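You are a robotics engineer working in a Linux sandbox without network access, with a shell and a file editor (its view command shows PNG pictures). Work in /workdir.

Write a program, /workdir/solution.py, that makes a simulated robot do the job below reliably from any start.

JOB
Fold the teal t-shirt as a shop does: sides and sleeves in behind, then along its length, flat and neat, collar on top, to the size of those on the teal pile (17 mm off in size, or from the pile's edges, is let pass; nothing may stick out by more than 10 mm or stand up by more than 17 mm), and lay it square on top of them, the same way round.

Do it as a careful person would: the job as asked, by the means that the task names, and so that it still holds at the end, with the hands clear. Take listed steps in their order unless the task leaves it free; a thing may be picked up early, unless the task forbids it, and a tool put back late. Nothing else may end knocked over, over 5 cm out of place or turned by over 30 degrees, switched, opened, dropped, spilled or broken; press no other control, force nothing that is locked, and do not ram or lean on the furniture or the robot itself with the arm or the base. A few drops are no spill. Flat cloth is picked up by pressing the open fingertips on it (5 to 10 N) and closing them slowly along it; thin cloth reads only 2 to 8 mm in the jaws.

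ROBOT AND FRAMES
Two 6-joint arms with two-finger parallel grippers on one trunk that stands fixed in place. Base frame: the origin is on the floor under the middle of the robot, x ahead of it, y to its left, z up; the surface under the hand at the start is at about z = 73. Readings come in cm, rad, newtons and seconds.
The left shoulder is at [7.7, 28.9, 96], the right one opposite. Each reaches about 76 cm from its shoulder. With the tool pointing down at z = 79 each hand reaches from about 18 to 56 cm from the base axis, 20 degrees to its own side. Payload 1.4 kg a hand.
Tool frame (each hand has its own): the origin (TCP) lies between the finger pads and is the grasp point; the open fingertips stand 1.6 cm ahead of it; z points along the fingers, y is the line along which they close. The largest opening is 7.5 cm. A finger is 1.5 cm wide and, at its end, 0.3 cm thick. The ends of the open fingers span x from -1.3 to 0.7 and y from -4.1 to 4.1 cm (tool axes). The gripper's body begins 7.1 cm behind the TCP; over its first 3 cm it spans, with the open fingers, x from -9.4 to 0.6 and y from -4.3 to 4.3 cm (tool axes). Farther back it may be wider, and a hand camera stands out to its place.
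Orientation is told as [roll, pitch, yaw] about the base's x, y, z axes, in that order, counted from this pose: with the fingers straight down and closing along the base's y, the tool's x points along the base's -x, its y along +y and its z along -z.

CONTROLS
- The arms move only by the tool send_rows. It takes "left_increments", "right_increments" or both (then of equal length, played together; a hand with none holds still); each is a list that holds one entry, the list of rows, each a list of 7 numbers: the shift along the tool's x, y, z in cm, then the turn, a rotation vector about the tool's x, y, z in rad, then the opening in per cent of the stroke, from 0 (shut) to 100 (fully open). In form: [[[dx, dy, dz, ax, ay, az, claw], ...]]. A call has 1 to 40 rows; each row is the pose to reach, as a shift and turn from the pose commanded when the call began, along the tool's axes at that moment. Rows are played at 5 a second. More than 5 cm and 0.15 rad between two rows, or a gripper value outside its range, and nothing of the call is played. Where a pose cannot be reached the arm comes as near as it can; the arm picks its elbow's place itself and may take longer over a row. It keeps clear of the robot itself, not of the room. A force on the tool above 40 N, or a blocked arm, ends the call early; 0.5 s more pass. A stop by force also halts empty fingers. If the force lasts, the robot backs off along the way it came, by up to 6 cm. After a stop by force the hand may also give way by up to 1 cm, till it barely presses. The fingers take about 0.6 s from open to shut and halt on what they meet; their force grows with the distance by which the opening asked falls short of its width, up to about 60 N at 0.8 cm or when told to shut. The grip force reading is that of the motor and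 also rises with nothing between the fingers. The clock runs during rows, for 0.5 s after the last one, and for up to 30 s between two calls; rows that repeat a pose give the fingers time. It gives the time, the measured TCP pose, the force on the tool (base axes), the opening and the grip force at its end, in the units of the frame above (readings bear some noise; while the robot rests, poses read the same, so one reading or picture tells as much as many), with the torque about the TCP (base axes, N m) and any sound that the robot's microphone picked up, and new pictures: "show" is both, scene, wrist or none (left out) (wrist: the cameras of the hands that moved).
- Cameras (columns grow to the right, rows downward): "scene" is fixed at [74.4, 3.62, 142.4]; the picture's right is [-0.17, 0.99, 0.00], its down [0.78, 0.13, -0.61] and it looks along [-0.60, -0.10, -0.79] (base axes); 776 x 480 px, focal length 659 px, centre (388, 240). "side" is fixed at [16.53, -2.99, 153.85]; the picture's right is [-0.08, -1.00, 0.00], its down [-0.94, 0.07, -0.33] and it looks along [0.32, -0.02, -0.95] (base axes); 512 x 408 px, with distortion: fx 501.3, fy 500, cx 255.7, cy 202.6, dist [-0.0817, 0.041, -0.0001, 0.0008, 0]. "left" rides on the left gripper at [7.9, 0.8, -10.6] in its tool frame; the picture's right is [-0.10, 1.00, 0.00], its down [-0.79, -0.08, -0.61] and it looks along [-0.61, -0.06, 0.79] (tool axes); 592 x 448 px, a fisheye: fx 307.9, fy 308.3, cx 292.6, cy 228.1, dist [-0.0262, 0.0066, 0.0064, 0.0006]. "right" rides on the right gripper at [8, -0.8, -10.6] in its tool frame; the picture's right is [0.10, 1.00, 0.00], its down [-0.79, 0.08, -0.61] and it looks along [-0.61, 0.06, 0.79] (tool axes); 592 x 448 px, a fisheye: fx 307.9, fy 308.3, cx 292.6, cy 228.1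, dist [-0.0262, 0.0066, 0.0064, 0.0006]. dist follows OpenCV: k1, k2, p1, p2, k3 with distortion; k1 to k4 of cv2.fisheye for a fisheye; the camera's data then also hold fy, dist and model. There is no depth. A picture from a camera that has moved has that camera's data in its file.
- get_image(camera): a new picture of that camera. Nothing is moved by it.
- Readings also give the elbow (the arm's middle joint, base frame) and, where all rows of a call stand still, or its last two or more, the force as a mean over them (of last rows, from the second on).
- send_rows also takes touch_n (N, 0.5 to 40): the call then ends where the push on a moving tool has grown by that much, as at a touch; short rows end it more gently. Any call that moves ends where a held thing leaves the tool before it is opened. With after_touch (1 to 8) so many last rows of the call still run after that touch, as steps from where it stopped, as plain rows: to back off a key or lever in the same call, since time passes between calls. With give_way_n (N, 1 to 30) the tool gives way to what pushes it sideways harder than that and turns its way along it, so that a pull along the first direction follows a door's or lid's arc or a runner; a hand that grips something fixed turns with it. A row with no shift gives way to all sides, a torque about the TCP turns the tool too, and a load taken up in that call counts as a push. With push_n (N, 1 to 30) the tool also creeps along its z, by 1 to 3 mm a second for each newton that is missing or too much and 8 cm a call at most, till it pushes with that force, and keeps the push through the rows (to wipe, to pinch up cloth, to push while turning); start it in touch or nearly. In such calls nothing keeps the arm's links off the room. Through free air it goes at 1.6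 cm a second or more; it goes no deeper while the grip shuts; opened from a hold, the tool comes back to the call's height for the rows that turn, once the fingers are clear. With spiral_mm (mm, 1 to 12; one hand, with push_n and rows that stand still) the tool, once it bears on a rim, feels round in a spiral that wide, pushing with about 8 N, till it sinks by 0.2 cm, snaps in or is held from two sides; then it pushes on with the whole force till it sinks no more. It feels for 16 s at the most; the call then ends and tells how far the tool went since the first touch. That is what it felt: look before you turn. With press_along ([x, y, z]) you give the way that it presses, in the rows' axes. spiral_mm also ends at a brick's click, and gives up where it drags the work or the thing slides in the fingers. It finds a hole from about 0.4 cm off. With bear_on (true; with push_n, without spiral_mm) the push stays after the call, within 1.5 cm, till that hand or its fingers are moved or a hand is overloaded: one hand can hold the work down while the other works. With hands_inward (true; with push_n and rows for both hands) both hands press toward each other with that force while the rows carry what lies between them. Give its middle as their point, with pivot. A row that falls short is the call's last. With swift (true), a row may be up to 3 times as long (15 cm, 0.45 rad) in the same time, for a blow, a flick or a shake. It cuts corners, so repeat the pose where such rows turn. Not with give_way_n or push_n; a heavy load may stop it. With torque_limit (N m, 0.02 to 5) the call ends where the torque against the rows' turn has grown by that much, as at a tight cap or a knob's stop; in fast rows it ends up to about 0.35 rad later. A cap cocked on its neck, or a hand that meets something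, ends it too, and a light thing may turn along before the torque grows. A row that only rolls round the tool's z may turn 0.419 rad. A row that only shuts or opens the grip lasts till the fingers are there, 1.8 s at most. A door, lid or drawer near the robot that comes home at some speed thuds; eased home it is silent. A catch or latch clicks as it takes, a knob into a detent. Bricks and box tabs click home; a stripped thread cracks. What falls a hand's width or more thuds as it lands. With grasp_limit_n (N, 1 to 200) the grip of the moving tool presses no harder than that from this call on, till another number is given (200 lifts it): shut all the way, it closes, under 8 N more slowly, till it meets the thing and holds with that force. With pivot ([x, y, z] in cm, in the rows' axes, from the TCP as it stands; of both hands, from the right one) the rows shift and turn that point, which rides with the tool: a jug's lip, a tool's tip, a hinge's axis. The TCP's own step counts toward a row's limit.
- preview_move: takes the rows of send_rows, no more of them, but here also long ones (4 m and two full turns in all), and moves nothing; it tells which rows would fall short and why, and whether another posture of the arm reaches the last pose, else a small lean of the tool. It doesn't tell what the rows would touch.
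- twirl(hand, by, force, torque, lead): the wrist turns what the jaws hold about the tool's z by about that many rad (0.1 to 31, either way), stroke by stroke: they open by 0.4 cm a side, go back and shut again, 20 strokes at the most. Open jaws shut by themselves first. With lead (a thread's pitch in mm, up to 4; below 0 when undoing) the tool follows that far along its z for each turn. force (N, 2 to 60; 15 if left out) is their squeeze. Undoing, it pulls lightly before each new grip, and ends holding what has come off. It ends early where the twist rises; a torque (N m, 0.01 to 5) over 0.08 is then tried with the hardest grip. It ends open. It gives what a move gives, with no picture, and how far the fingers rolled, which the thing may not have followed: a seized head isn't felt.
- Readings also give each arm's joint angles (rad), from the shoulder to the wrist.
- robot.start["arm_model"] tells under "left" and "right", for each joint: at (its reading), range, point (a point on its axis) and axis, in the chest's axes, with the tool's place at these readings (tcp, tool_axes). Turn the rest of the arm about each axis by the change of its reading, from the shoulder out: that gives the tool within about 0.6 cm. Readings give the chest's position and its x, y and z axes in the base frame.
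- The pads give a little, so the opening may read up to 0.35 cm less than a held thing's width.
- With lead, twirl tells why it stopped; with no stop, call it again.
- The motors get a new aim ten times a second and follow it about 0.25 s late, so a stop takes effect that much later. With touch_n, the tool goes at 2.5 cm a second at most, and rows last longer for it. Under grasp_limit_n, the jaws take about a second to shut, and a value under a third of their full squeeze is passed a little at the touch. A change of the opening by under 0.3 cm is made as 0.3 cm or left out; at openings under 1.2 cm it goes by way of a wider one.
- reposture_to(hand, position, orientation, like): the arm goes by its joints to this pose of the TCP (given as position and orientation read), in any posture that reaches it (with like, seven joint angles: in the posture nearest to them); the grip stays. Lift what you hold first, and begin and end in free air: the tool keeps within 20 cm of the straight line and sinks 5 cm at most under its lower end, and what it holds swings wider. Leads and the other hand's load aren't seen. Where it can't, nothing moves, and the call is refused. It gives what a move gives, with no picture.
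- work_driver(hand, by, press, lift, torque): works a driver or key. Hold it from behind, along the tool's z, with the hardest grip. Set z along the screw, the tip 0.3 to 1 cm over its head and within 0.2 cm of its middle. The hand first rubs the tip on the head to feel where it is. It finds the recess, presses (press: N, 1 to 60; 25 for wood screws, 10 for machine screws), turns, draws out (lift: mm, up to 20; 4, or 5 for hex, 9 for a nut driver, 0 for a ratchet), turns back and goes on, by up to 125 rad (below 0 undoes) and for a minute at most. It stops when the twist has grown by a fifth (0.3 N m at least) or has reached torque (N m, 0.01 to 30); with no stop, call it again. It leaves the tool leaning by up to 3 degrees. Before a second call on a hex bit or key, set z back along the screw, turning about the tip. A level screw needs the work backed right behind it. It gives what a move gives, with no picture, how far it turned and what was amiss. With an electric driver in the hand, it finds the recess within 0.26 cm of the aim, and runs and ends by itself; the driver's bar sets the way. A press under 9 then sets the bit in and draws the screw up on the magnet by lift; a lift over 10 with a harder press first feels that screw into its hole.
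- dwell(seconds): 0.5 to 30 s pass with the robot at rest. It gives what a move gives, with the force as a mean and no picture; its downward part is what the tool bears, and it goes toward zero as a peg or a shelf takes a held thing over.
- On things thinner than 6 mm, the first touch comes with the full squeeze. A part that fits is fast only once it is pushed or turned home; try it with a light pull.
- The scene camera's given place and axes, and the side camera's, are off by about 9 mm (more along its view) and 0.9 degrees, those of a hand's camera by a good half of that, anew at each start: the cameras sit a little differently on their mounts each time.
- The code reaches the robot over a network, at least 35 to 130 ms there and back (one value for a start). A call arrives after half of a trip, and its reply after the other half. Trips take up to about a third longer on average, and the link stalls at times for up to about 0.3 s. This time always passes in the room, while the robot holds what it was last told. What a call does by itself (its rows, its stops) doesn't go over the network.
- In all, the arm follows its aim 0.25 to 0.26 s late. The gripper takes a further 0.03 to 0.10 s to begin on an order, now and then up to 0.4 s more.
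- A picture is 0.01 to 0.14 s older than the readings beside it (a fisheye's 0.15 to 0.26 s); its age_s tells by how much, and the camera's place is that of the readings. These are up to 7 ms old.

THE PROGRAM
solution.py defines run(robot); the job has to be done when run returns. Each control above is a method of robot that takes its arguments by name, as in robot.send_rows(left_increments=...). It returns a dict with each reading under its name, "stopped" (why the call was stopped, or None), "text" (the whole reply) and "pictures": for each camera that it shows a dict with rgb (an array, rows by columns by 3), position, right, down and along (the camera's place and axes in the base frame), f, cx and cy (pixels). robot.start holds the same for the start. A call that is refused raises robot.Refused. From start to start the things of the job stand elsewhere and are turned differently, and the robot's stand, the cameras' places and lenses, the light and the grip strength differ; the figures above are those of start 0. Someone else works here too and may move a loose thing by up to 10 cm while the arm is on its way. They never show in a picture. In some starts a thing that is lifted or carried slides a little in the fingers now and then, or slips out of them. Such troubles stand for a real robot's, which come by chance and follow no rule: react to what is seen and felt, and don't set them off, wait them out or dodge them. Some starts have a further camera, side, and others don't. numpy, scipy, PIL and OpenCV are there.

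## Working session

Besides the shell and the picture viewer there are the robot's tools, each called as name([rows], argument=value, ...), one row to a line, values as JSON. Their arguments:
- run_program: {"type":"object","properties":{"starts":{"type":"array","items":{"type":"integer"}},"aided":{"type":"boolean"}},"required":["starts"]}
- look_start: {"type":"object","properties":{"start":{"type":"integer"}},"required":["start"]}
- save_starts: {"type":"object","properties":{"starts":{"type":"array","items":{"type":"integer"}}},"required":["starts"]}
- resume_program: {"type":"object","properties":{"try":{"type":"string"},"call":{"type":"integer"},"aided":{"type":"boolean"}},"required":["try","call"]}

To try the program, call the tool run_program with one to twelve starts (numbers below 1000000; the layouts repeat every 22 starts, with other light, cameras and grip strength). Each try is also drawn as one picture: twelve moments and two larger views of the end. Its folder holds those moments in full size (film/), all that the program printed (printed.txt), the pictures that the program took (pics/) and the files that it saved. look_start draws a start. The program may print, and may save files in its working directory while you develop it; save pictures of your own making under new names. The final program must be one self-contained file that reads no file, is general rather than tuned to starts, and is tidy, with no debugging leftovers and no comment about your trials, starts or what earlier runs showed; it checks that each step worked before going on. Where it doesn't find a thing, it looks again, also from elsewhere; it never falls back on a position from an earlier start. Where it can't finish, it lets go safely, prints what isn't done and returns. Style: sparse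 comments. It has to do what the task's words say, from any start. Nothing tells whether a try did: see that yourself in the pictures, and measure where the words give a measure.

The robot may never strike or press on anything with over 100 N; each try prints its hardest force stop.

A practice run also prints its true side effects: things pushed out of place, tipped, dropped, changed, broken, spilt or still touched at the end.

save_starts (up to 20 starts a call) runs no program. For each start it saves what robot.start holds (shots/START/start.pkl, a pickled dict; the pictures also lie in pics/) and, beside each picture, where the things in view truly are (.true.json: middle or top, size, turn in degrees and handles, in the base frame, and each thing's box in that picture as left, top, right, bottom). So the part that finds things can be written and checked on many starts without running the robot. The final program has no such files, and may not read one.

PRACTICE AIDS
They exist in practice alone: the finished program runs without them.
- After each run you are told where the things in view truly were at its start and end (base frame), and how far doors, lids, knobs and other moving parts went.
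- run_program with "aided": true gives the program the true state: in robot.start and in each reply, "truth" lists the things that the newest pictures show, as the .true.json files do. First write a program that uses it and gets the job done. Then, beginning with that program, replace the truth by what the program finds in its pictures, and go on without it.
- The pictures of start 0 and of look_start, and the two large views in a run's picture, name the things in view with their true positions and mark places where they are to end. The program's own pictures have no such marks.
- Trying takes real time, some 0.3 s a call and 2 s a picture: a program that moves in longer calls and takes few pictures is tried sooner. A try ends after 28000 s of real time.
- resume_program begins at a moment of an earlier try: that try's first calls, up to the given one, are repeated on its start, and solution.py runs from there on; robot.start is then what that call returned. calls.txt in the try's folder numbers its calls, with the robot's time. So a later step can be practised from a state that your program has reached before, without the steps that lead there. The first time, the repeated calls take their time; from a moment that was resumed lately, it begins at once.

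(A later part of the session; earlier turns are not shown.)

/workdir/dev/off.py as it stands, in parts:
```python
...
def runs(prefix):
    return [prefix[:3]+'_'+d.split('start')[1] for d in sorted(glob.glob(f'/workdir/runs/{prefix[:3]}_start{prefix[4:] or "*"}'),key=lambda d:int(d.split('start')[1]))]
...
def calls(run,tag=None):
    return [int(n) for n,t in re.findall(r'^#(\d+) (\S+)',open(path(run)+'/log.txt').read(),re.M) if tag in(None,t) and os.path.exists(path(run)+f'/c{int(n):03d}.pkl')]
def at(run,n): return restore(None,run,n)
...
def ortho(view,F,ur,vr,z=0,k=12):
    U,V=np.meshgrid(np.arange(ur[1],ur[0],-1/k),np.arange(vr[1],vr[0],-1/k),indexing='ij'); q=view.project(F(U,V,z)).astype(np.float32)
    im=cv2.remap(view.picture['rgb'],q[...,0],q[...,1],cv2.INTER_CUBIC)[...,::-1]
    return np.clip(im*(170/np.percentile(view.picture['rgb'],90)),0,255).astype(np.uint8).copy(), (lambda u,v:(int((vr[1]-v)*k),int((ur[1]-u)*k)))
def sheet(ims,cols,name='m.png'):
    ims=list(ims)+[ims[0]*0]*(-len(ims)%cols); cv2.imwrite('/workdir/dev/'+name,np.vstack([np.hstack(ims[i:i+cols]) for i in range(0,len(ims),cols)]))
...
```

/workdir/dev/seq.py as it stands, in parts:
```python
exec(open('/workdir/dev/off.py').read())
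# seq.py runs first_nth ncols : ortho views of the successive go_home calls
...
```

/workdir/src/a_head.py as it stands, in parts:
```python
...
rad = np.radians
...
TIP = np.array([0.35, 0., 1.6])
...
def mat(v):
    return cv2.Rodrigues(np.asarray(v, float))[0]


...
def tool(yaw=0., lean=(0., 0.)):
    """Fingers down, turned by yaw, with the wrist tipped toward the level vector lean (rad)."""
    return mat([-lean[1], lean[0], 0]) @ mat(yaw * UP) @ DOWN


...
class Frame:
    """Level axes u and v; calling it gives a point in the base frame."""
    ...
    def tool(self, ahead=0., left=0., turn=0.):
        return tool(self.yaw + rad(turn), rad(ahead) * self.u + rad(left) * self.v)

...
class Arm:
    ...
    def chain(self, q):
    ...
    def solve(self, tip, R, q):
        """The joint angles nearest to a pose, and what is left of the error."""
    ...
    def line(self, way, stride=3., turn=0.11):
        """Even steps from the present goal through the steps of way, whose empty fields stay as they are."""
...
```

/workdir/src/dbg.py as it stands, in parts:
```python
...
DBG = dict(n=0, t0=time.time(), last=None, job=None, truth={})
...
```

View /workdir/dev/m.png

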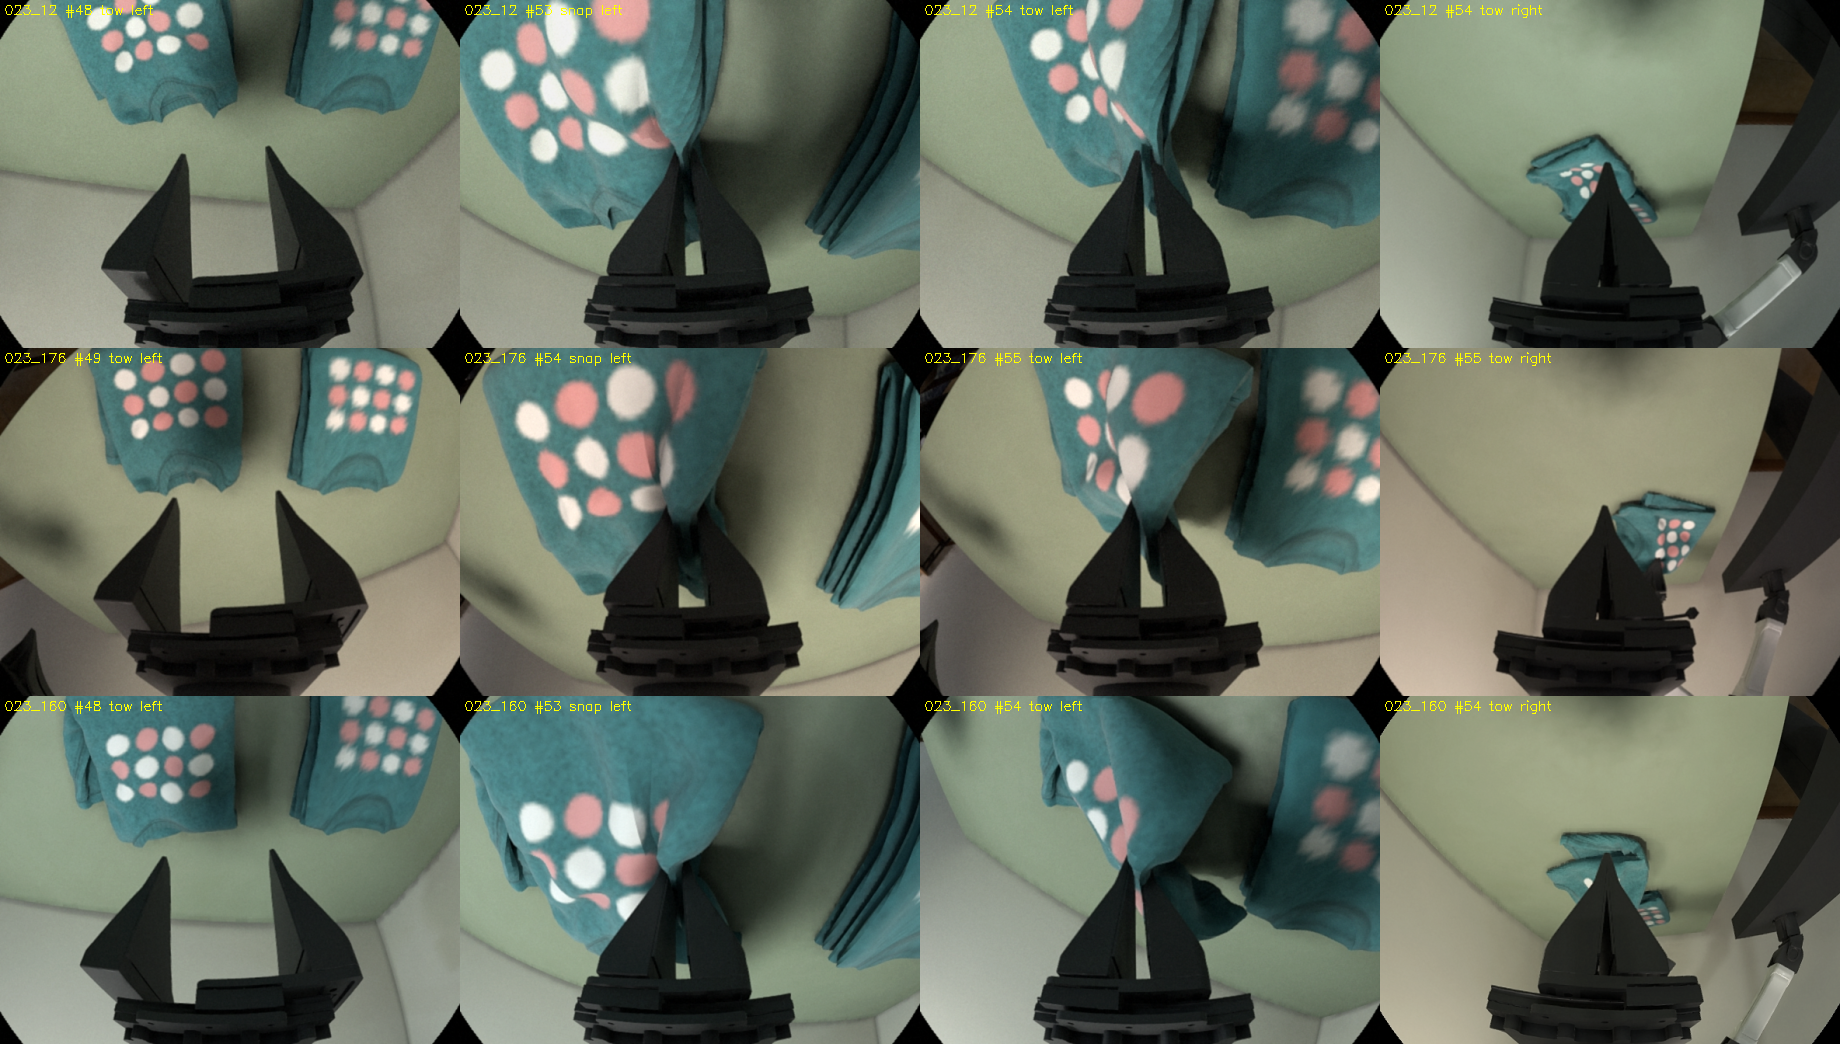

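```bash
cd /workdir; ls runs/023_start85 | grep -v pkl; cat > dev/t15.py <<'E'
exec(open('/workdir/dev/off.py').read())
def worst(A,q):
    tip,R,pts,ax=A.chain(q); Jm=np.vstack([np.cross(ax,tip-R@TIP-pts).T/100,ax.T]); M=np.linalg.inv(Jm.T)[:3]
    return np.linalg.norm(M,axis=0).round(1)
J=at('023_85',25); A=J.hands['left']; print(np.degrees(A.q),np.degrees(A.low),np.degrees(A.high),np.degrees(A.twist),A.shift); print(worst(A,A.q))
r=DBG['last']; print(r['text'][:600])
S=Frame((0,0,73),rad(2.3))
q=A.solve(np.array([28.4,5.5,73.9]),mat(-rad(6)*S.v)@S.tool(0,30,-90),A.q); print(np.degrees(q[0]),q[1],worst(A,q[0]))
J=at('021_72',20); A=J.hands['right']; print(np.degrees(A.q),worst(A,A.q))
ims=[]
for run in runs('021')+runs('020'):
    ns=calls(run,'go_home')
    if not ns: continue
    J=at(run,ns[0]); F=Frame((0,0,73),0.); a=[ortho(v,F,(5,95),(-60,75),0,2.2)[0] for v in J.views]; im=np.where(np.arange(a[0].shape[1])[None,:,None]<75*2.2,a[0],a[1]).copy()
    for x in (20,30,70,80): cv2.line(im,(0,int((95-x)*2.2)),(im.shape[1],int((95-x)*2.2)),(0,0,255),1)
    cv2.putText(im,run+' L%d'%(int(run[4:])%22),(4,14),0,0.5,(0,255,255),1); ims.append(im)
sheet(ims[:18],6)
E
python3 dev/t15.py
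```

```text
calls.txt
film
film.png
log.txt
pics
printed.txt
solution.py
[ 44.98  17.82 136.31   2.92  74.71 -43.2 ] [-148.  -88.    2.  -88.    2. -118.] [173. 118. 175.  88. 178. 118.] [ 0.    0.    0.   -2.62 -0.4   3.25] [-0.09  0.2   0.  ]
[3.4 4.5 4.4 4.8 1.3 3.3]
t: 83.0
left_position: [28.01, 5.83, 78.13]
left_orientation: [0.099, -0.468, -1.618]
left_contact_force: [-4.2, 4.4, 2.0]
left_mean force: [-3.62, 4.37, 1.85]
left_torque: [0.04, 0.11, -0.09]
left_width: 4.52
left_grip_force: 0.0
left_joint angles: [0.785, 0.311, 0.0, 2.379, 0.051, 1.304, -0.754]
left_elbow: [13.1, 22.89, 121.09]
right_position: [28.07, -9.06, 77.77]
right_orientation: [-0.143, -0.569, 1.721]
right_contact_force: [1.3, -1.8, 3.1]
right_mean force: [1.18, -0.79, 3.34]
right_torque: [-0.03, 0.06, 0.07]
right_width: 4.52
right_grip_force: 0.0
right_joint angles: [0.648, 0.246, 0
[ 44.78  23.49 137.79  -5.08  74.49 -44.02] 3.6081370094538846e-05 [3.4 4.6 4.4 4.9 1.4 3.3]
[34.09 74.83 26.81 42.69 97.29 21.49] [ 1.8 16.8 34.1 17.6  1.   1.4]
```

View /workdir/dev/m.png

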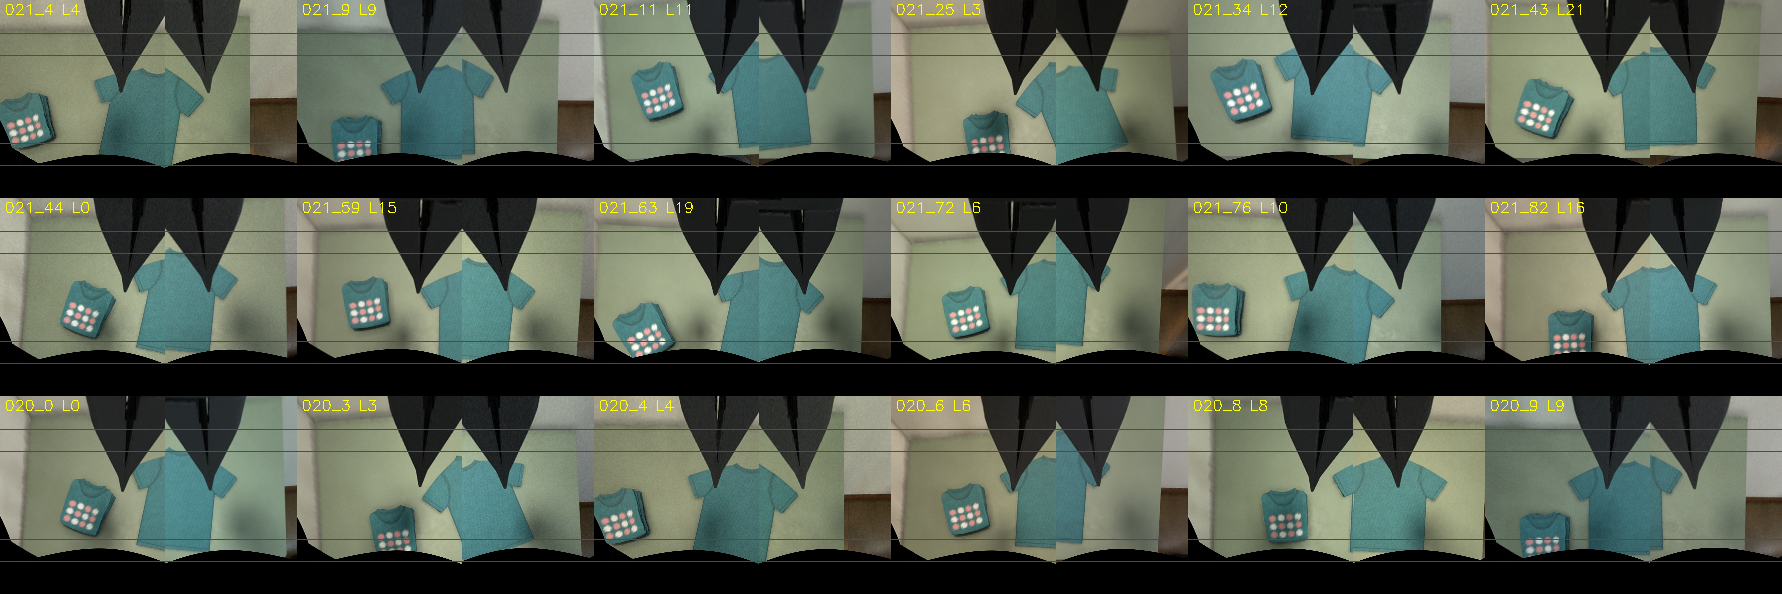

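```bash
cd /workdir; ls; wc -l src/*; cat mk.sh; cat src/a_head.py
```

```text
dev
mk.sh
pics
runs
shots
solution.py
src
start0
tools_sheet.py
  306 src/a_head.py
  289 src/b_vision.py
  289 src/c_job.py
   70 src/dbg.py
   10 src/x1.py
    9 src/x2.py
   25 src/x3.py
   27 src/x4.py
  118 src/xb.py
 1143 total
#!/bin/bash
cd /workdir/src; cat a_head.py b_vision.py c_job.py dbg.py "$@" > ../solution.py
"""Fold the teal t-shirt as a shop does and lay it on the teal pile. Lengths in cm, forces in N."""
import re
from collections import namedtuple

import cv2
import numpy as np
from scipy.interpolate import PchipInterpolator
from scipy.ndimage import binary_dilation, map_coordinates
from scipy.optimize import least_squares, nnls

rad = np.radians
HANDS = ('left', 'right')
SIGN = {'left': 1, 'right': -1}
OTHER = {'left': 'right', 'right': 'left'}
UP = np.array([0., 0., 1.])
TABLE = 73.0

DOWN = np.diag([-1., 1., -1.])
TIP = np.array([0.35, 0., 1.6])
STROKE = 7.5
HELD = 0.12
JOINTS = [0, 1, 3, 4, 5, 6]
FRICTION = rad([0.4, 1.5, 1.0, 1.15, 0.6, 0.9])
SAG = rad([0., -0.25, 0., 0., 0., 0.])
STIFFNESS = np.array([8000., 8000., 8000., 1000., 1000., 1000.])

# The shirt's own axes: u from the middle of the hem to the collar, v to the left.
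NECK, MIDDLE, GYRATION = 43.4, 21.5, 15.5
HALF_WIDTH, HALF_LENGTH, PILE_HEIGHT = 9.45, 11.45, 4.2
CREASE = 21.6
# Half outlines; each corner is u, v, how far each of these may be off, and the radius of the edge.
COLLAR = [(43.65, 6.9, .2, .2, .25), (45., 5.3, .2, .2, .25), (43.75, 2.8, .2, .2, .25), (NECK, 0., .2, .2, .25)]
OPEN = [(0., 0., .25, .1, .25), (0., 8.3, .25, .1, .25), (0., 16.65, .25, .5, .25), (8.8, 16.65, .1, .4, .25),
        (17.6, 16.65, .1, .3, .25), (26.4, 16.62, .2, .2, .25), (24.55, 20.3, .4, .4, .25),
        (34.15, 26.1, .4, .4, .25), (37.6, 20.3, .3, .2, .25), (40., 15.9, .2, .2, .25),
        (41.1, 13.4, .2, .2, .25)] + COLLAR
SHOULDER = [(32., HALF_WIDTH, .1, 1., .9), (42.5, HALF_WIDTH, .6, 1., .6)] + COLLAR
TUCKED = [(0., 0., .4, .1, .3), (0., HALF_WIDTH, .7, 1., .7), (10.5, HALF_WIDTH, .1, 1., .9),
          (21., HALF_WIDTH, .1, 1., .9)] + SHOULDER
DOUBLED = [(CREASE, 0., 1.5, .1, 1.8), (CREASE, HALF_WIDTH, 1.5, 1., 1.5)] + SHOULDER
STAGES = {'flat': (OPEN, OPEN), 'half': (TUCKED, OPEN), 'strip': (TUCKED, TUCKED), 'packet': (DOUBLED, DOUBLED)}
# The print on a folded shirt, from the middle of that shirt.
DOTS = np.array([(u, v) for u in (-0.9, -4.3, -7.8) for v in (5.3, 1.85, -1.6, -5.15)])
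DOT_DEPTHS = np.tile([0.35, 0.8, 0.85, 0.55], 3)
DOT_RADIUS = 1.4


class Setback(Exception):
    """A step did not work; the hands have to come clear and look again."""


class Impasse(Exception):
    """The job cannot be finished."""


def mat(v):
    return cv2.Rodrigues(np.asarray(v, float))[0]


def vec(R):
    return cv2.Rodrigues(np.ascontiguousarray(R))[0].ravel()


def unit(v):
    return np.asarray(v, float) / np.linalg.norm(v)


def level(v):
    return unit(np.asarray(v) * [1, 1, 0])


def blend(A, B, k):
    return A @ mat(vec(A.T @ B) * np.clip(k, 0, 1))


def tool(yaw=0., lean=(0., 0.)):
    """Fingers down, turned by yaw, with the wrist tipped toward the level vector lean (rad)."""
    return mat([-lean[1], lean[0], 0]) @ mat(yaw * UP) @ DOWN


def clearance(R, gap):
    """How far the lowest corner of the fingertips lies under the point between them."""
    return -min((R @ [x, y, 0])[2] for x in (-0.5, 1.0) for y in (-gap / 2 - 0.1, gap / 2 + 0.1))


def curve(way, count):
    """Even steps along a smooth curve; the first two columns of way measure its length."""
    way = np.array(way, float)
    s = np.r_[0, np.cumsum(np.linalg.norm(np.diff(way[:, :2], axis=0), axis=1))]
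    return PchipInterpolator(s, way)(np.linspace(0, s[-1], count + 1)[1:])


class Frame:
    """Level axes u and v; calling it gives a point in the base frame."""

    def __init__(self, origin, yaw):
        self.o, self.yaw = np.array(origin, float), yaw
        self.u = np.array([np.cos(yaw), np.sin(yaw), 0.])
        self.v = np.cross(UP, self.u)

    def __call__(self, u, v, z=0.):
        return self.o + np.multiply.outer(u, self.u) + np.multiply.outer(v, self.v) + np.multiply.outer(z, UP)

    def local(self, points):
        return (points - self.o) @ np.c_[self.u, self.v]

    def tool(self, ahead=0., left=0., turn=0.):
        return tool(self.yaw + rad(turn), rad(ahead) * self.u + rad(left) * self.v)

    def slid(self, twist):
        yaw = self.yaw + twist[2] / GYRATION
        middle = self(MIDDLE, 0) + mat((self.yaw + yaw) / 2 * UP) @ [twist[0], twist[1], 0]
        return Frame(Frame(middle, yaw)(-MIDDLE, 0), yaw)

    def twist_to(self, other):
        shift = (other(MIDDLE, 0) - self(MIDDLE, 0)) @ mat((self.yaw + other.yaw) / 2 * UP)
        return np.r_[shift[:2], GYRATION * (other.yaw - self.yaw)]


Step = namedtuple('Step', 'tip R gap push', defaults=(None, None, None, 0.))


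class Arm:
    """An arm's kinematics and camera, with what is known of the errors of its readings."""

    def __init__(self, hand, start):
        model, chest = start['arm_model'][hand], np.array(start['chest position'])
        self.at = np.array(model['at'])[JOINTS]
        self.low, self.high = np.array(model['range'])[JOINTS].T
        self.points = np.array(model['point'])[JOINTS] + chest
        self.axes = np.array([unit(a) for a in np.array(model['axis'])[JOINTS]])
        self.R0 = mat(vec(np.array(model['tool_axes']).T @ DOWN)) @ DOWN
        self.tip0 = np.array(model['tcp']) + chest + self.R0 @ TIP
        self.q, self.aim, self.gap = self.at.copy(), self.at.copy(), start[hand + '_width']
        self.shift, self.twist = np.zeros(3), np.zeros(6)
        self.lag, self.load = np.zeros(6), np.zeros(6)
        self.goal = Step(*self.pose(), self.gap)
        picture = start['pictures'][hand]
        self.lens = self.R0.T @ (picture['position'] - self.tip0)
        self.lens_axes = self.R0.T @ np.c_[picture['right'], picture['down'], picture['along']]
        self.align_camera(picture)

    def chain(self, q):
        R, t, points, axes = np.eye(3), np.zeros(3), [], []
        for point, axis, angle in zip(self.points, self.axes, q - self.at):
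            points.append(R @ point + t)
            axes.append(R @ axis)
            turn = mat(axis * angle)
            t, R = t + R @ (point - turn @ point), R @ turn
        return R @ self.tip0 + t, R @ self.R0, np.array(points), np.array(axes)

    def pose(self):
        return self.chain(self.q)[0] + self.shift, self.chain(self.q + self.twist)[1]

    def solve(self, tip, R, q):
        """The joint angles nearest to a pose, and what is left of the error."""
        low, high = self.low + 0.04, self.high - 0.04
        low[2] = 0.4
        for _ in range(60):
            now, _, points, axes = self.chain(q)
            J = np.vstack([np.cross(axes, now - points).T, 3 * axes.T])
            error = np.r_[tip - now - self.shift, 3 * vec(R @ self.chain(q + self.twist)[1].T)]
            step = J.T @ np.linalg.solve(J @ J.T + 0.3 * np.eye(6), error)
            stuck = ((q <= low) & (step < 0)) | ((q >= high) & (step > 0))
            if stuck.any():
                J = J * ~stuck
                step = J.T @ np.linalg.solve(J @ J.T + 0.3 * np.eye(6), error)
            if np.abs(step).max() < 1e-4:
                break
            q = np.clip(q + step * min(1, 0.3 / np.abs(step).max()), low, high)
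        return q, np.linalg.norm(error)

    def outward(self, tip):
        return level(tip - self.points[0])

    def leaning(self, tip, posture, least=0, most=45, spare=1.5):
        """The first of posture(least) to posture(most) in which the arm reaches tip."""
        for angle in range(int(least), int(most) + 1, 3):
            if self.solve(tip + spare * self.outward(tip), posture(angle), self.at)[1] < 0.01:
                break
        return posture(angle)

    def align_camera(self, picture):
        """Correct the camera's place on the hand by where it sees the open fingertips."""
        tips = np.array([[0.35, y, 0] for y in (-self.gap / 2 - 0.17, self.gap / 2 + 0.17)])

        def expected(d):
            return pixels(picture, (tips - self.lens - d[:3]) @ mat(d[3:]) @ self.lens_axes)

        seen = [fingertip(picture['rgb'], near, side) for near, side in zip(expected(np.zeros(6)), (1, -1))]
        if all(s is not None for s in seen):
            d = least_squares(lambda d: np.r_[(expected(d) - seen).ravel() / 0.7, d[:3] / 0.3, d[3:] / 0.005],
                              np.zeros(6)).x
            self.lens, self.lens_axes = self.lens + d[:3], mat(d[3:]) @ self.lens_axes

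    def adopt(self, view):
        """Take over the hand's pose as a fit has found it; the height stays as the joints read it."""
        tip = self.chain(view.q)[0]
        ray = view.R @ view.lens
        k = (tip[2] - view.tip[2]) / ray[2]
        twist = np.zeros(6)
        for _ in range(4):
            _, R, _, axes = self.chain(view.q + twist)
            twist[3:] += np.linalg.solve(axes[3:].T, vec(view.R @ R.T))
        self.errors = view.tip + k * ray - tip, twist, view.lens * (1 - k)

    @property
    def errors(self):
        return self.shift, self.twist, self.lens

    @errors.setter
    def errors(self, errors):
        self.shift, self.twist, self.lens = errors
        self.goal = Step(*self.pose(), self.goal.gap)

    def line(self, way, stride=3., turn=0.11):
        """Even steps from the present goal through the steps of way, whose empty fields stay as they are."""
        last, path = self.goal, []
        for step in way:
            step = Step(*(old if new is None else new for old, new in zip(last, step)))
            move, spin = step.tip - last.tip, vec(last.R.T @ step.R)
            count = int(max(1, np.ceil(max(np.linalg.norm(move) / stride, np.linalg.norm(spin) / turn,
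                                           abs(step.gap - last.gap) / 1.875))))
            path += [Step(last.tip + k * move, last.R @ mat(k * spin), last.gap + k * (step.gap - last.gap),
                          last.push + k * (step.push - last.push)) for k in np.arange(1, count + 1) / count]
            last = step
        return path

    def rows(self, path):
        """Rows for send_rows that lead the soft joints by their friction, their sag and the push asked for."""
        tip0, R0 = self.chain(self.aim)[:2]
        if self.goal.push > 0:
            q = self.solve(self.goal.tip, self.goal.R, self.q)[0]
        else:
            q = self.q
            self.lag = np.clip(self.aim - q - SAG - self.load, -1.3 * FRICTION, 1.3 * FRICTION)
        rows = []
        for step in path:
            before, q = q, self.solve(step.tip, step.R, q)[0]
            way = np.sign(q - before)
            lag = way * np.maximum(FRICTION, self.lag * way)
            self.lag = self.lag + (lag - self.lag) * (1 - np.exp(-np.abs(q - before) / rad(0.25)))
            tip, _, points, axes = self.chain(q)
            self.load = -step.push * np.cross(axes, tip - points)[:, 2] / STIFFNESS
            self.aim = np.clip(q + SAG + self.lag + self.load, self.low + 0.01, self.high - 0.01)
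            tip, R = self.chain(self.aim)[:2]
            opening = np.clip(100 * step.gap / STROKE, 0, 100)
            rows.append(np.r_[R0.T @ (tip - R @ TIP - tip0 + R0 @ TIP), vec(R0.T @ R), opening])
        self.goal = path[-1]
        return np.array(rows)

    def halt(self):
        self.aim, self.load = self.q.copy(), np.zeros(6)
        self.goal = Step(*self.pose(), self.goal.gap)


def is_swift(rows):
    rows = np.vstack([np.zeros(7), rows])
    return any(np.linalg.norm(b[:3] - a[:3]) > 4.95 or np.linalg.norm(vec(mat(a[3:6]).T @ mat(b[3:6]))) > 0.148
               for a, b in zip(rows, rows[1:]))


class Hands:
    def __init__(self, robot):
        self.robot = robot
        self.arms = {h: Arm(h, robot.start) for h in HANDS}

    def __getitem__(self, hand):
        return self.arms[hand]

    def send(self, paths, options):
        rows = {h: self[h].rows(path) for h, path in paths.items()}
        if any(is_swift(r) for r in rows.values()):
            options = dict(options, swift=True)
        reply = self.robot.send_rows(**{h + '_increments': [r.tolist()] for h, r in rows.items()}, **options)
        for h, arm in self.arms.items():
            arm.q, arm.gap = np.array(reply[h + '_joint angles'])[JOINTS], reply[h + '_width']
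        return reply

    def play(self, paths, look=False, holding=False, **options):
        """Play the hands' paths together; with look, return what their cameras see at the end."""
        count = max(map(len, paths.values()))
        paths = {h: path + path[-1:] * (count - len(path)) for h, path in paths.items()}
        done = 0
        while done < count:
            if look and count - done <= 40:
                options['show'] = 'wrist'
            reply = self.send({h: path[done:done + 40] for h, path in paths.items()}, options)
            stop = reply['stopped'] or ('out of reach' in reply['text'] and 'a pose was out of reach')
            if stop:
                for h in paths:
                    self[h].halt()
                if 'left the tool' not in stop:
                    raise Setback(stop)
            if holding and any(self[h].gap < HELD for h in paths):
                raise Setback('the cloth is not in the fingers')
            row = re.search(r'row (\d+)', stop) if stop else None
            done += 40 if not stop else max(1, int(row.group(1)) - 1) if row else 1
        if look:
            return [View(reply['pictures'][h], self[h]) for h in paths]

    def go(self, ways, stride=3., turn=0.11, rest=0, **options):
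        paths = {h: self[h].line(way, stride, turn) for h, way in ways.items()}
        return self.play({h: path + path[-1:] * rest for h, path in paths.items()}, **options)
```

```bash
cd /workdir; cat src/b_vision.py
```

```text
def pixels(picture, points):
    """Where points given in a fisheye camera's own axes lie in its picture."""
    x, y, z = np.moveaxis(points, -1, 0)
    r = np.hypot(x, y) + 1e-9
    angle = np.minimum(np.arctan2(r, z), 1.5)
    scale = angle * np.polyval(np.r_[picture['dist'][3::-1], 1], angle ** 2) / r
    return np.stack([picture['cx'] + picture['f'] * x * scale, picture['cy'] + picture['fy'] * y * scale], -1)


def peak(score):
    """Column, row and height of the highest inner point of an array, between the cells."""
    row, col = np.add(np.unravel_index(score[1:-1, 1:-1].argmax(), np.subtract(score.shape, 2)), 1)

    def between(a, b, c):
        return np.clip((a - c) / (2 * (a - 2 * b + c) - 1e-9), -1, 1)

    return (col + between(*score[row, col - 1:col + 2]), row + between(*score[row - 1:row + 2, col]),
            score[row, col])


def fingertip(rgb, near, side, reach=26):
    corners = np.array([(-2, 1.5), (0, 0), (2.5, 0.5), (6.5, 16), (8, 50), (-33, 50), (-26, 38)])
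    wedge = np.zeros((256, 240), np.uint8)
    cv2.fillPoly(wedge, [((corners * [side, 1] + [30.5, 14.5]) * 4 - 0.5).round().astype(np.int32)], 255)
    wedge = cv2.resize(wedge, (60, 64), interpolation=cv2.INTER_AREA).astype(np.float32)
    wedge = cv2.GaussianBlur(wedge, (0, 0), 0.8)[4:44, 8:52]
    x, y = near.round().astype(int)
    dark = -np.log(rgb[y - 10 - reach:y + 30 + reach, x - 22 - reach:x + 22 + reach, 1].astype(np.float32) + 8)
    col, row, score = peak(cv2.matchTemplate(dark, wedge, cv2.TM_CCOEFF_NORMED))
    return np.array([x + col - reach, y + row - reach]) if score > 0.7 else None


class View:
    """A hand camera's picture, sorted by colour, with the pose of the hand that took it."""

    def __init__(self, picture, arm):
        self.picture, self.arm, self.q = picture, arm, arm.q.copy()
        self.tip, self.R = arm.pose()
        self.lens, self.moved, self.agreement = arm.lens, np.zeros(6), 0.
        red, green, blue = np.moveaxis(cv2.GaussianBlur(picture['rgb'].astype(np.float32), (0, 0), 0.8) + 3, -1, 0)
        tint, cool = np.log(green / red), np.log(blue / green)
        top = ground((20, 76), (-46, 66), TABLE, 0.7)
        t, c, g = (self.on(image, top) for image in (tint, cool, green))
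        top = (t - c > 0.1) & (c < -0.06) & (c > -0.45) & (t > -0.2) & (t < 0.25) & (g > 35)
        t, c, g = (np.median(x[top]) for x in (t, c, g)) if top.any() else (0.05, -0.2, 120)
        self.tint, cool, self.red = tint - t, cool - c, np.log(red)
        self.teal = (self.tint > 0.19) & (cool > 0.03) & (green > 18)
        self.table = (np.abs(self.tint) < 0.1) & (np.abs(cool) < 0.085) & (green > 22)
        self.lit = self.table & (green > 0.4 * g)
        self.print = (self.tint < 0.19) & (cool > 0.06) & (red > 0.7 * g)

    @property
    def eye(self):
        return self.tip + self.R @ self.lens

    def project(self, points):
        return pixels(self.picture, (points - self.eye) @ self.R @ self.arm.lens_axes)

    def sample(self, image, at, order=1):
        return map_coordinates(image.astype(np.float32), [at[..., 1], at[..., 0]], order=order, cval=0)

    def on(self, image, points):
        return self.sample(image, self.project(points))

    def move(self, step):
        self.tip, self.R, self.moved = self.tip + step[:3], mat(step[3:]) @ self.R, self.moved + step


class Shape:
    """Corners in a frame, each free to give a little, and the points between them that a camera can see."""

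    def __init__(self, frame, nominal, give, mix):
        self.frame, self.nominal, self.give, self.mix = frame, nominal, give, mix
        self.offset = np.zeros_like(nominal)

    @property
    def corners(self):
        return self.nominal + self.offset

    def move(self, step):
        self.frame = Frame(self.frame.o + [step[0], step[1], 0], self.frame.yaw + step[2])
        self.offset = self.offset + step[3:].reshape(2, -1).T

    def fit(self, views, reaches, doubt=(0.4, 1.5)):
        """Adjust the shape and the hands' poses (in doubt by so many cm and degrees) to what the views show."""
        size = 3 + self.offset.size
        spread = np.r_[10., 10., 0.3, self.give.T.ravel(), np.tile(np.repeat([doubt[0], rad(doubt[1])], 3), len(views))]
        for reach in reaches:
            matches = [self.match(view, reach) for view in views]
            for _ in range(3):
                normal = np.diag(spread ** -2.)
                pull = np.concatenate([np.zeros(3), self.offset.T.ravel()] + [v.moved for v in views]) / spread ** 2
                for i, (view, (index, seen, across)) in enumerate(zip(views, matches)):
                    points = self.points(view)[index]
                    miss, *nudged = (((view.project(points + d) - seen) * across).sum(1)
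                                     for d in np.vstack([np.zeros(3), 0.01 * np.eye(3)]))
                    slope = (np.stack(nudged, 1) - miss[:, None]) / 0.01
                    J = np.zeros((len(index), len(spread)))
                    J[:, :size] = np.c_[slope[:, :2], np.cross(points - self.frame.o, slope)[:, 2],
                                        (slope @ self.frame.u)[:, None] * self.mix[index],
                                        (slope @ self.frame.v)[:, None] * self.mix[index]]
                    J[:, size + 6 * i:size + 6 * i + 6] = -np.c_[slope, np.cross(points - view.tip, slope)]
                    weight = 1 / ((reach / 6 + 0.3) ** 2 + 0.06 ** 2 * (slope ** 2).sum(1) + miss ** 2)
                    normal += J.T @ (weight[:, None] * J)
                    pull += J.T @ (weight * miss)
                step = -np.linalg.solve(normal, pull)
                self.move(step[:size])
                for view, part in zip(views, step[size:].reshape(-1, 6)):
                    view.move(part)
        for view in views:
            view.agreement = self.agreement(view)
        return self


class Outline(Shape):
    """The shirt's outline at one of the STAGES."""

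    def __init__(self, stage, frame):
        left, right = STAGES[stage]
        table = np.array(left + [(u, -v, *rest) for u, v, *rest in right[-2:0:-1]])
        self.stage, count, mix, self.side = stage, len(table), [], []
        for i in range(count):
            parts = max(1, round(np.linalg.norm(table[(i + 1) % count, :2] - table[i, :2])))
            for k in (np.arange(parts) + 0.5) / parts:
                mix.append((1 - k) * np.eye(count)[i] + k * np.eye(count)[(i + 1) % count])
                self.side.append(i)
        super().__init__(frame, table[:, :2], table[:, 2:4], np.array(mix))
        self.radius = (self.mix @ table[:, 4])[:, None]
        self.used = np.ones(len(mix), bool)

    def normals(self):
        along = (np.roll(self.corners, -1, 0) - self.corners)[self.side]
        along /= np.linalg.norm(along, axis=1)[:, None]
        return np.outer(along[:, 0], self.frame.v) - np.outer(along[:, 1], self.frame.u)

    def points(self, view):
        """Where the lines of sight graze the rounded edge."""
        out = self.normals()
        core = self.frame(*(self.mix @ self.corners).T) + self.radius * (UP - out)
        across, down = ((core - view.eye) * out).sum(1)[:, None], (core - view.eye)[:, 2:]
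        return core + self.radius * (across * UP - down * out) / np.hypot(across, down)

    def across(self, view):
        points, out = self.points(view), self.normals()
        at = view.project(points)
        along = view.project(points + 0.1 * np.cross(out, UP)) - at
        across = np.c_[along[:, 1], -along[:, 0]] / (np.linalg.norm(along, axis=1)[:, None] + 1e-9)
        return at, across * np.sign(((view.project(points + 0.1 * out) - at) * across).sum(1))[:, None]

    def match(self, view, reach):
        """The nearest steps from teal to table, across the outline."""
        at, across = self.across(view)
        s = np.arange(-reach - 4., reach + 5.)
        line = at[:, None] + s[None, :, None] * across[:, None]
        tint, teal, table = view.sample(view.tint, line), *(view.sample(m, line, 0) > 0 for m in (view.teal, view.table))
        edge = teal[:, 1:-7] & teal[:, 2:-6] & teal[:, 4:-4] & ~teal[:, 5:-3] & table[:, 7:-1] & table[:, 8:]
        index = np.flatnonzero(edge.any(1) & self.used)
        k = np.where(edge[index], np.abs(s[4:-4]), np.inf).argmin(1) + 4
        near = tint[index[:, None], k[:, None] + np.arange(-3, 5)]
        inside, outside = near[:, :2].mean(1)[:, None], near[:, 6:].mean(1)[:, None]
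        offset = s[k] - 1.5 + np.clip((near[:, 2:6] - outside) / (inside - outside + 1e-6), 0, 1).sum(1)
        return index, at[index] + offset[:, None] * across[index], across[index]

    def agreement(self, view):
        """The share of the outline in sight that lies on an edge."""
        at, across = self.across(view)
        clear = self.used.copy()
        for s in (-12, -6, 6, 12):
            clear &= view.sample(view.teal | view.lit, at + s * across, 0) > 0
        return clear[self.match(view, 6)[0]].sum() / (clear.sum() + 3)

    def edge(self, u, sign):
        """How far to one side the outline lies at u, below the sleeves."""
        corners = self.corners[(self.nominal[:, 1] * sign > 9) & (self.nominal[:, 1] * sign < 17)]
        corners = corners[corners[:, 0].argsort()]
        return sign * np.interp(u, *corners.T)

    def axis(self, near, far):
        """The frame midway between the sides, from u = near to far."""
        u = np.linspace(near, far, 7)
        slope, v = np.polyfit(u, (self.edge(u, 1) - self.edge(u, -1)) / 2, 1)
        return Frame(self.frame(0, v), self.frame.yaw + np.arctan(slope))

    def end(self, frame, v):
        """Where the near end lies along a frame, at v."""
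        corners = frame.local(self.frame(*self.corners[self.nominal[:, 0] == self.nominal[0, 0]].T))
        corners = corners[corners[:, 1].argsort()]
        return np.interp(v, corners[:, 1], corners[:, 0])

    def neck(self):
        return self.frame(*self.offset[self.nominal[:, 0] >= NECK].mean(0) + [NECK, 0])

    def near(self, u, v):
        """How far the outline has given next to a point."""
        return (self.mix @ self.offset)[np.linalg.norm(self.mix @ self.nominal - [u, v], axis=1).argmin()]


class Print(Shape):
    """The dots on a folded shirt."""

    def __init__(self, frame, give=0.03):
        super().__init__(frame, DOTS, np.full(DOTS.shape, give), np.eye(len(DOTS)))

    def points(self, view):
        return self.frame(*self.corners.T, -DOT_DEPTHS)

    def match(self, view, reach, cell=0.1):
        half = round(1.25 * DOT_RADIUS / cell)
        r = np.hypot(*np.mgrid[-half:half + 1, -half:half + 1]) * cell
        disc = cv2.GaussianBlur((r < DOT_RADIUS).astype(np.float32), (0, 0), 1.5)
        span = half + round(min(1.6, 0.4 + reach / 10) / cell)
        v, u = np.meshgrid(*[np.arange(-span, span + 1) * cell] * 2)
        index, seen = [], []
        for i, dot in enumerate(self.points(view)):
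            patch = Frame(dot, self.frame.yaw)
            at = view.project(patch(u, v))
            col, row, score = peak(cv2.matchTemplate(view.sample(view.red, at), disc, cv2.TM_CCOEFF_NORMED))
            around = np.s_[round(row):round(row) + 2 * half + 1, round(col):round(col) + 2 * half + 1]
            if score > 0.7 and view.sample(view.teal | view.print, at[around]).mean() > 0.85:
                index += [i, i]
                seen += [view.project(patch((row + half - span) * cell, (col + half - span) * cell))] * 2
        return np.array(index, int), np.reshape(seen, (-1, 2)), np.tile(np.eye(2), (len(index) // 2, 1))

    def agreement(self, view):
        return len(self.match(view, 2)[0]) / DOTS.size


def polygon(corners, yaw, half, cell):
    """A mask with x down and y across whose middle cell is the origin of the corners."""
    mask = np.zeros((2 * half + 1, 2 * half + 1), np.uint8)
    at = Frame(np.zeros(3), yaw)(*np.transpose(corners))[:, 1::-1] / cell + half
    cv2.fillPoly(mask, [(at * 16).round().astype(np.int32)], 255, cv2.LINE_AA, 4)
    return mask.astype(np.float32) / 255


def ground(xs, ys, z, cell):
    x, y = np.meshgrid(np.arange(*xs, cell), np.arange(*ys, cell), indexing='ij')
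    return np.dstack([x, y, np.full(x.shape, z)])


def cloth_map(views, grid, pile):
    """1 where the views show teal and -1 where they show the table, leaving out the pile."""
    teal, table = (sum(v.on(getattr(v, name), grid) for v in views) for name in ('teal', 'lit'))
    apart = (np.abs(pile.local(grid)) > [HALF_LENGTH + 3, HALF_WIDTH + 3]).any(-1)
    return ((teal - table) / np.maximum(teal + table, 1) * apart).astype(np.float32)


def find_shirt(views, pile, stages=STAGES, heading=0.):
    """The stage and place that cover most teal and least table."""
    grid = ground((5, 95), (-55, 60), TABLE + 0.5, 1.)
    cloth, best = cloth_map(views, grid, pile), (200, None)
    for stage in stages:
        corners = Outline(stage, None).nominal - [MIDDLE, 0]
        for yaw in heading + rad(np.arange(-48, 49, 3)):
            score = cv2.filter2D(cloth, -1, polygon(corners, yaw, 31, 1.), borderType=cv2.BORDER_CONSTANT)
            at = np.unravel_index(score.argmax(), score.shape)
            if score[at] > best[0]:
                best = score[at], stage, Frame(Frame(grid[at], yaw)(-MIDDLE, 0, -0.5), yaw)
    return best[1] and Outline(*best[1:])


def misfit(shirt, views, pile):
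    """The area of cloth outside the outline and of bare table inside it."""
    local = ground((-12, 58), (-35, 35), 0., 0.5)
    cloth = cloth_map(views, shirt.frame(local[..., 0], local[..., 1], 0.5), pile)
    inside = polygon(shirt.corners - [23, 0], 0., 70, 0.5)[:-1, :-1] > 0.5
    outside, inside = (~binary_dilation(m, iterations=4) for m in (inside, ~inside))
    return 0.25 * ((cloth[outside] > 0.9).sum() + (cloth[inside] < -0.9).sum())


def find_print(view, height):
    """The best place for a folded shirt with its collar away from the robot, if the view shows one."""
    cell = 0.5
    grid = ground((5, 85), (0, 90), TABLE + height - DOT_DEPTHS.mean(), cell)
    teal, table, dots = (view.on(m, grid) for m in (view.teal, view.table, view.print))
    ring = DOT_RADIUS * np.array([(np.cos(a), np.sin(a)) for a in np.arange(12) * np.pi / 6])
    box = np.array([(1, 1), (1, -1), (-1, -1), (-1, 1)]) * [HALF_LENGTH - 1, HALF_WIDTH - 1]
    best = (1.0, None)
    for yaw in rad(np.arange(-60, 61, 3)):
        spots = sum(polygon(dot + ring, yaw, 30, cell) for dot in DOTS)
        plain = polygon(box, yaw, 30, cell) - spots
        score = sum(cv2.filter2D(image, -1, mask / mask.sum(), borderType=cv2.BORDER_CONSTANT)
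                    for image, mask in ((dots - teal, spots), (teal - table - dots, plain)))
        at = np.unravel_index(score.argmax(), score.shape)
        if score[at] > best[0]:
            best = score[at], Frame(grid[at] + DOT_DEPTHS.mean() * UP, yaw)
    return best[1]
```

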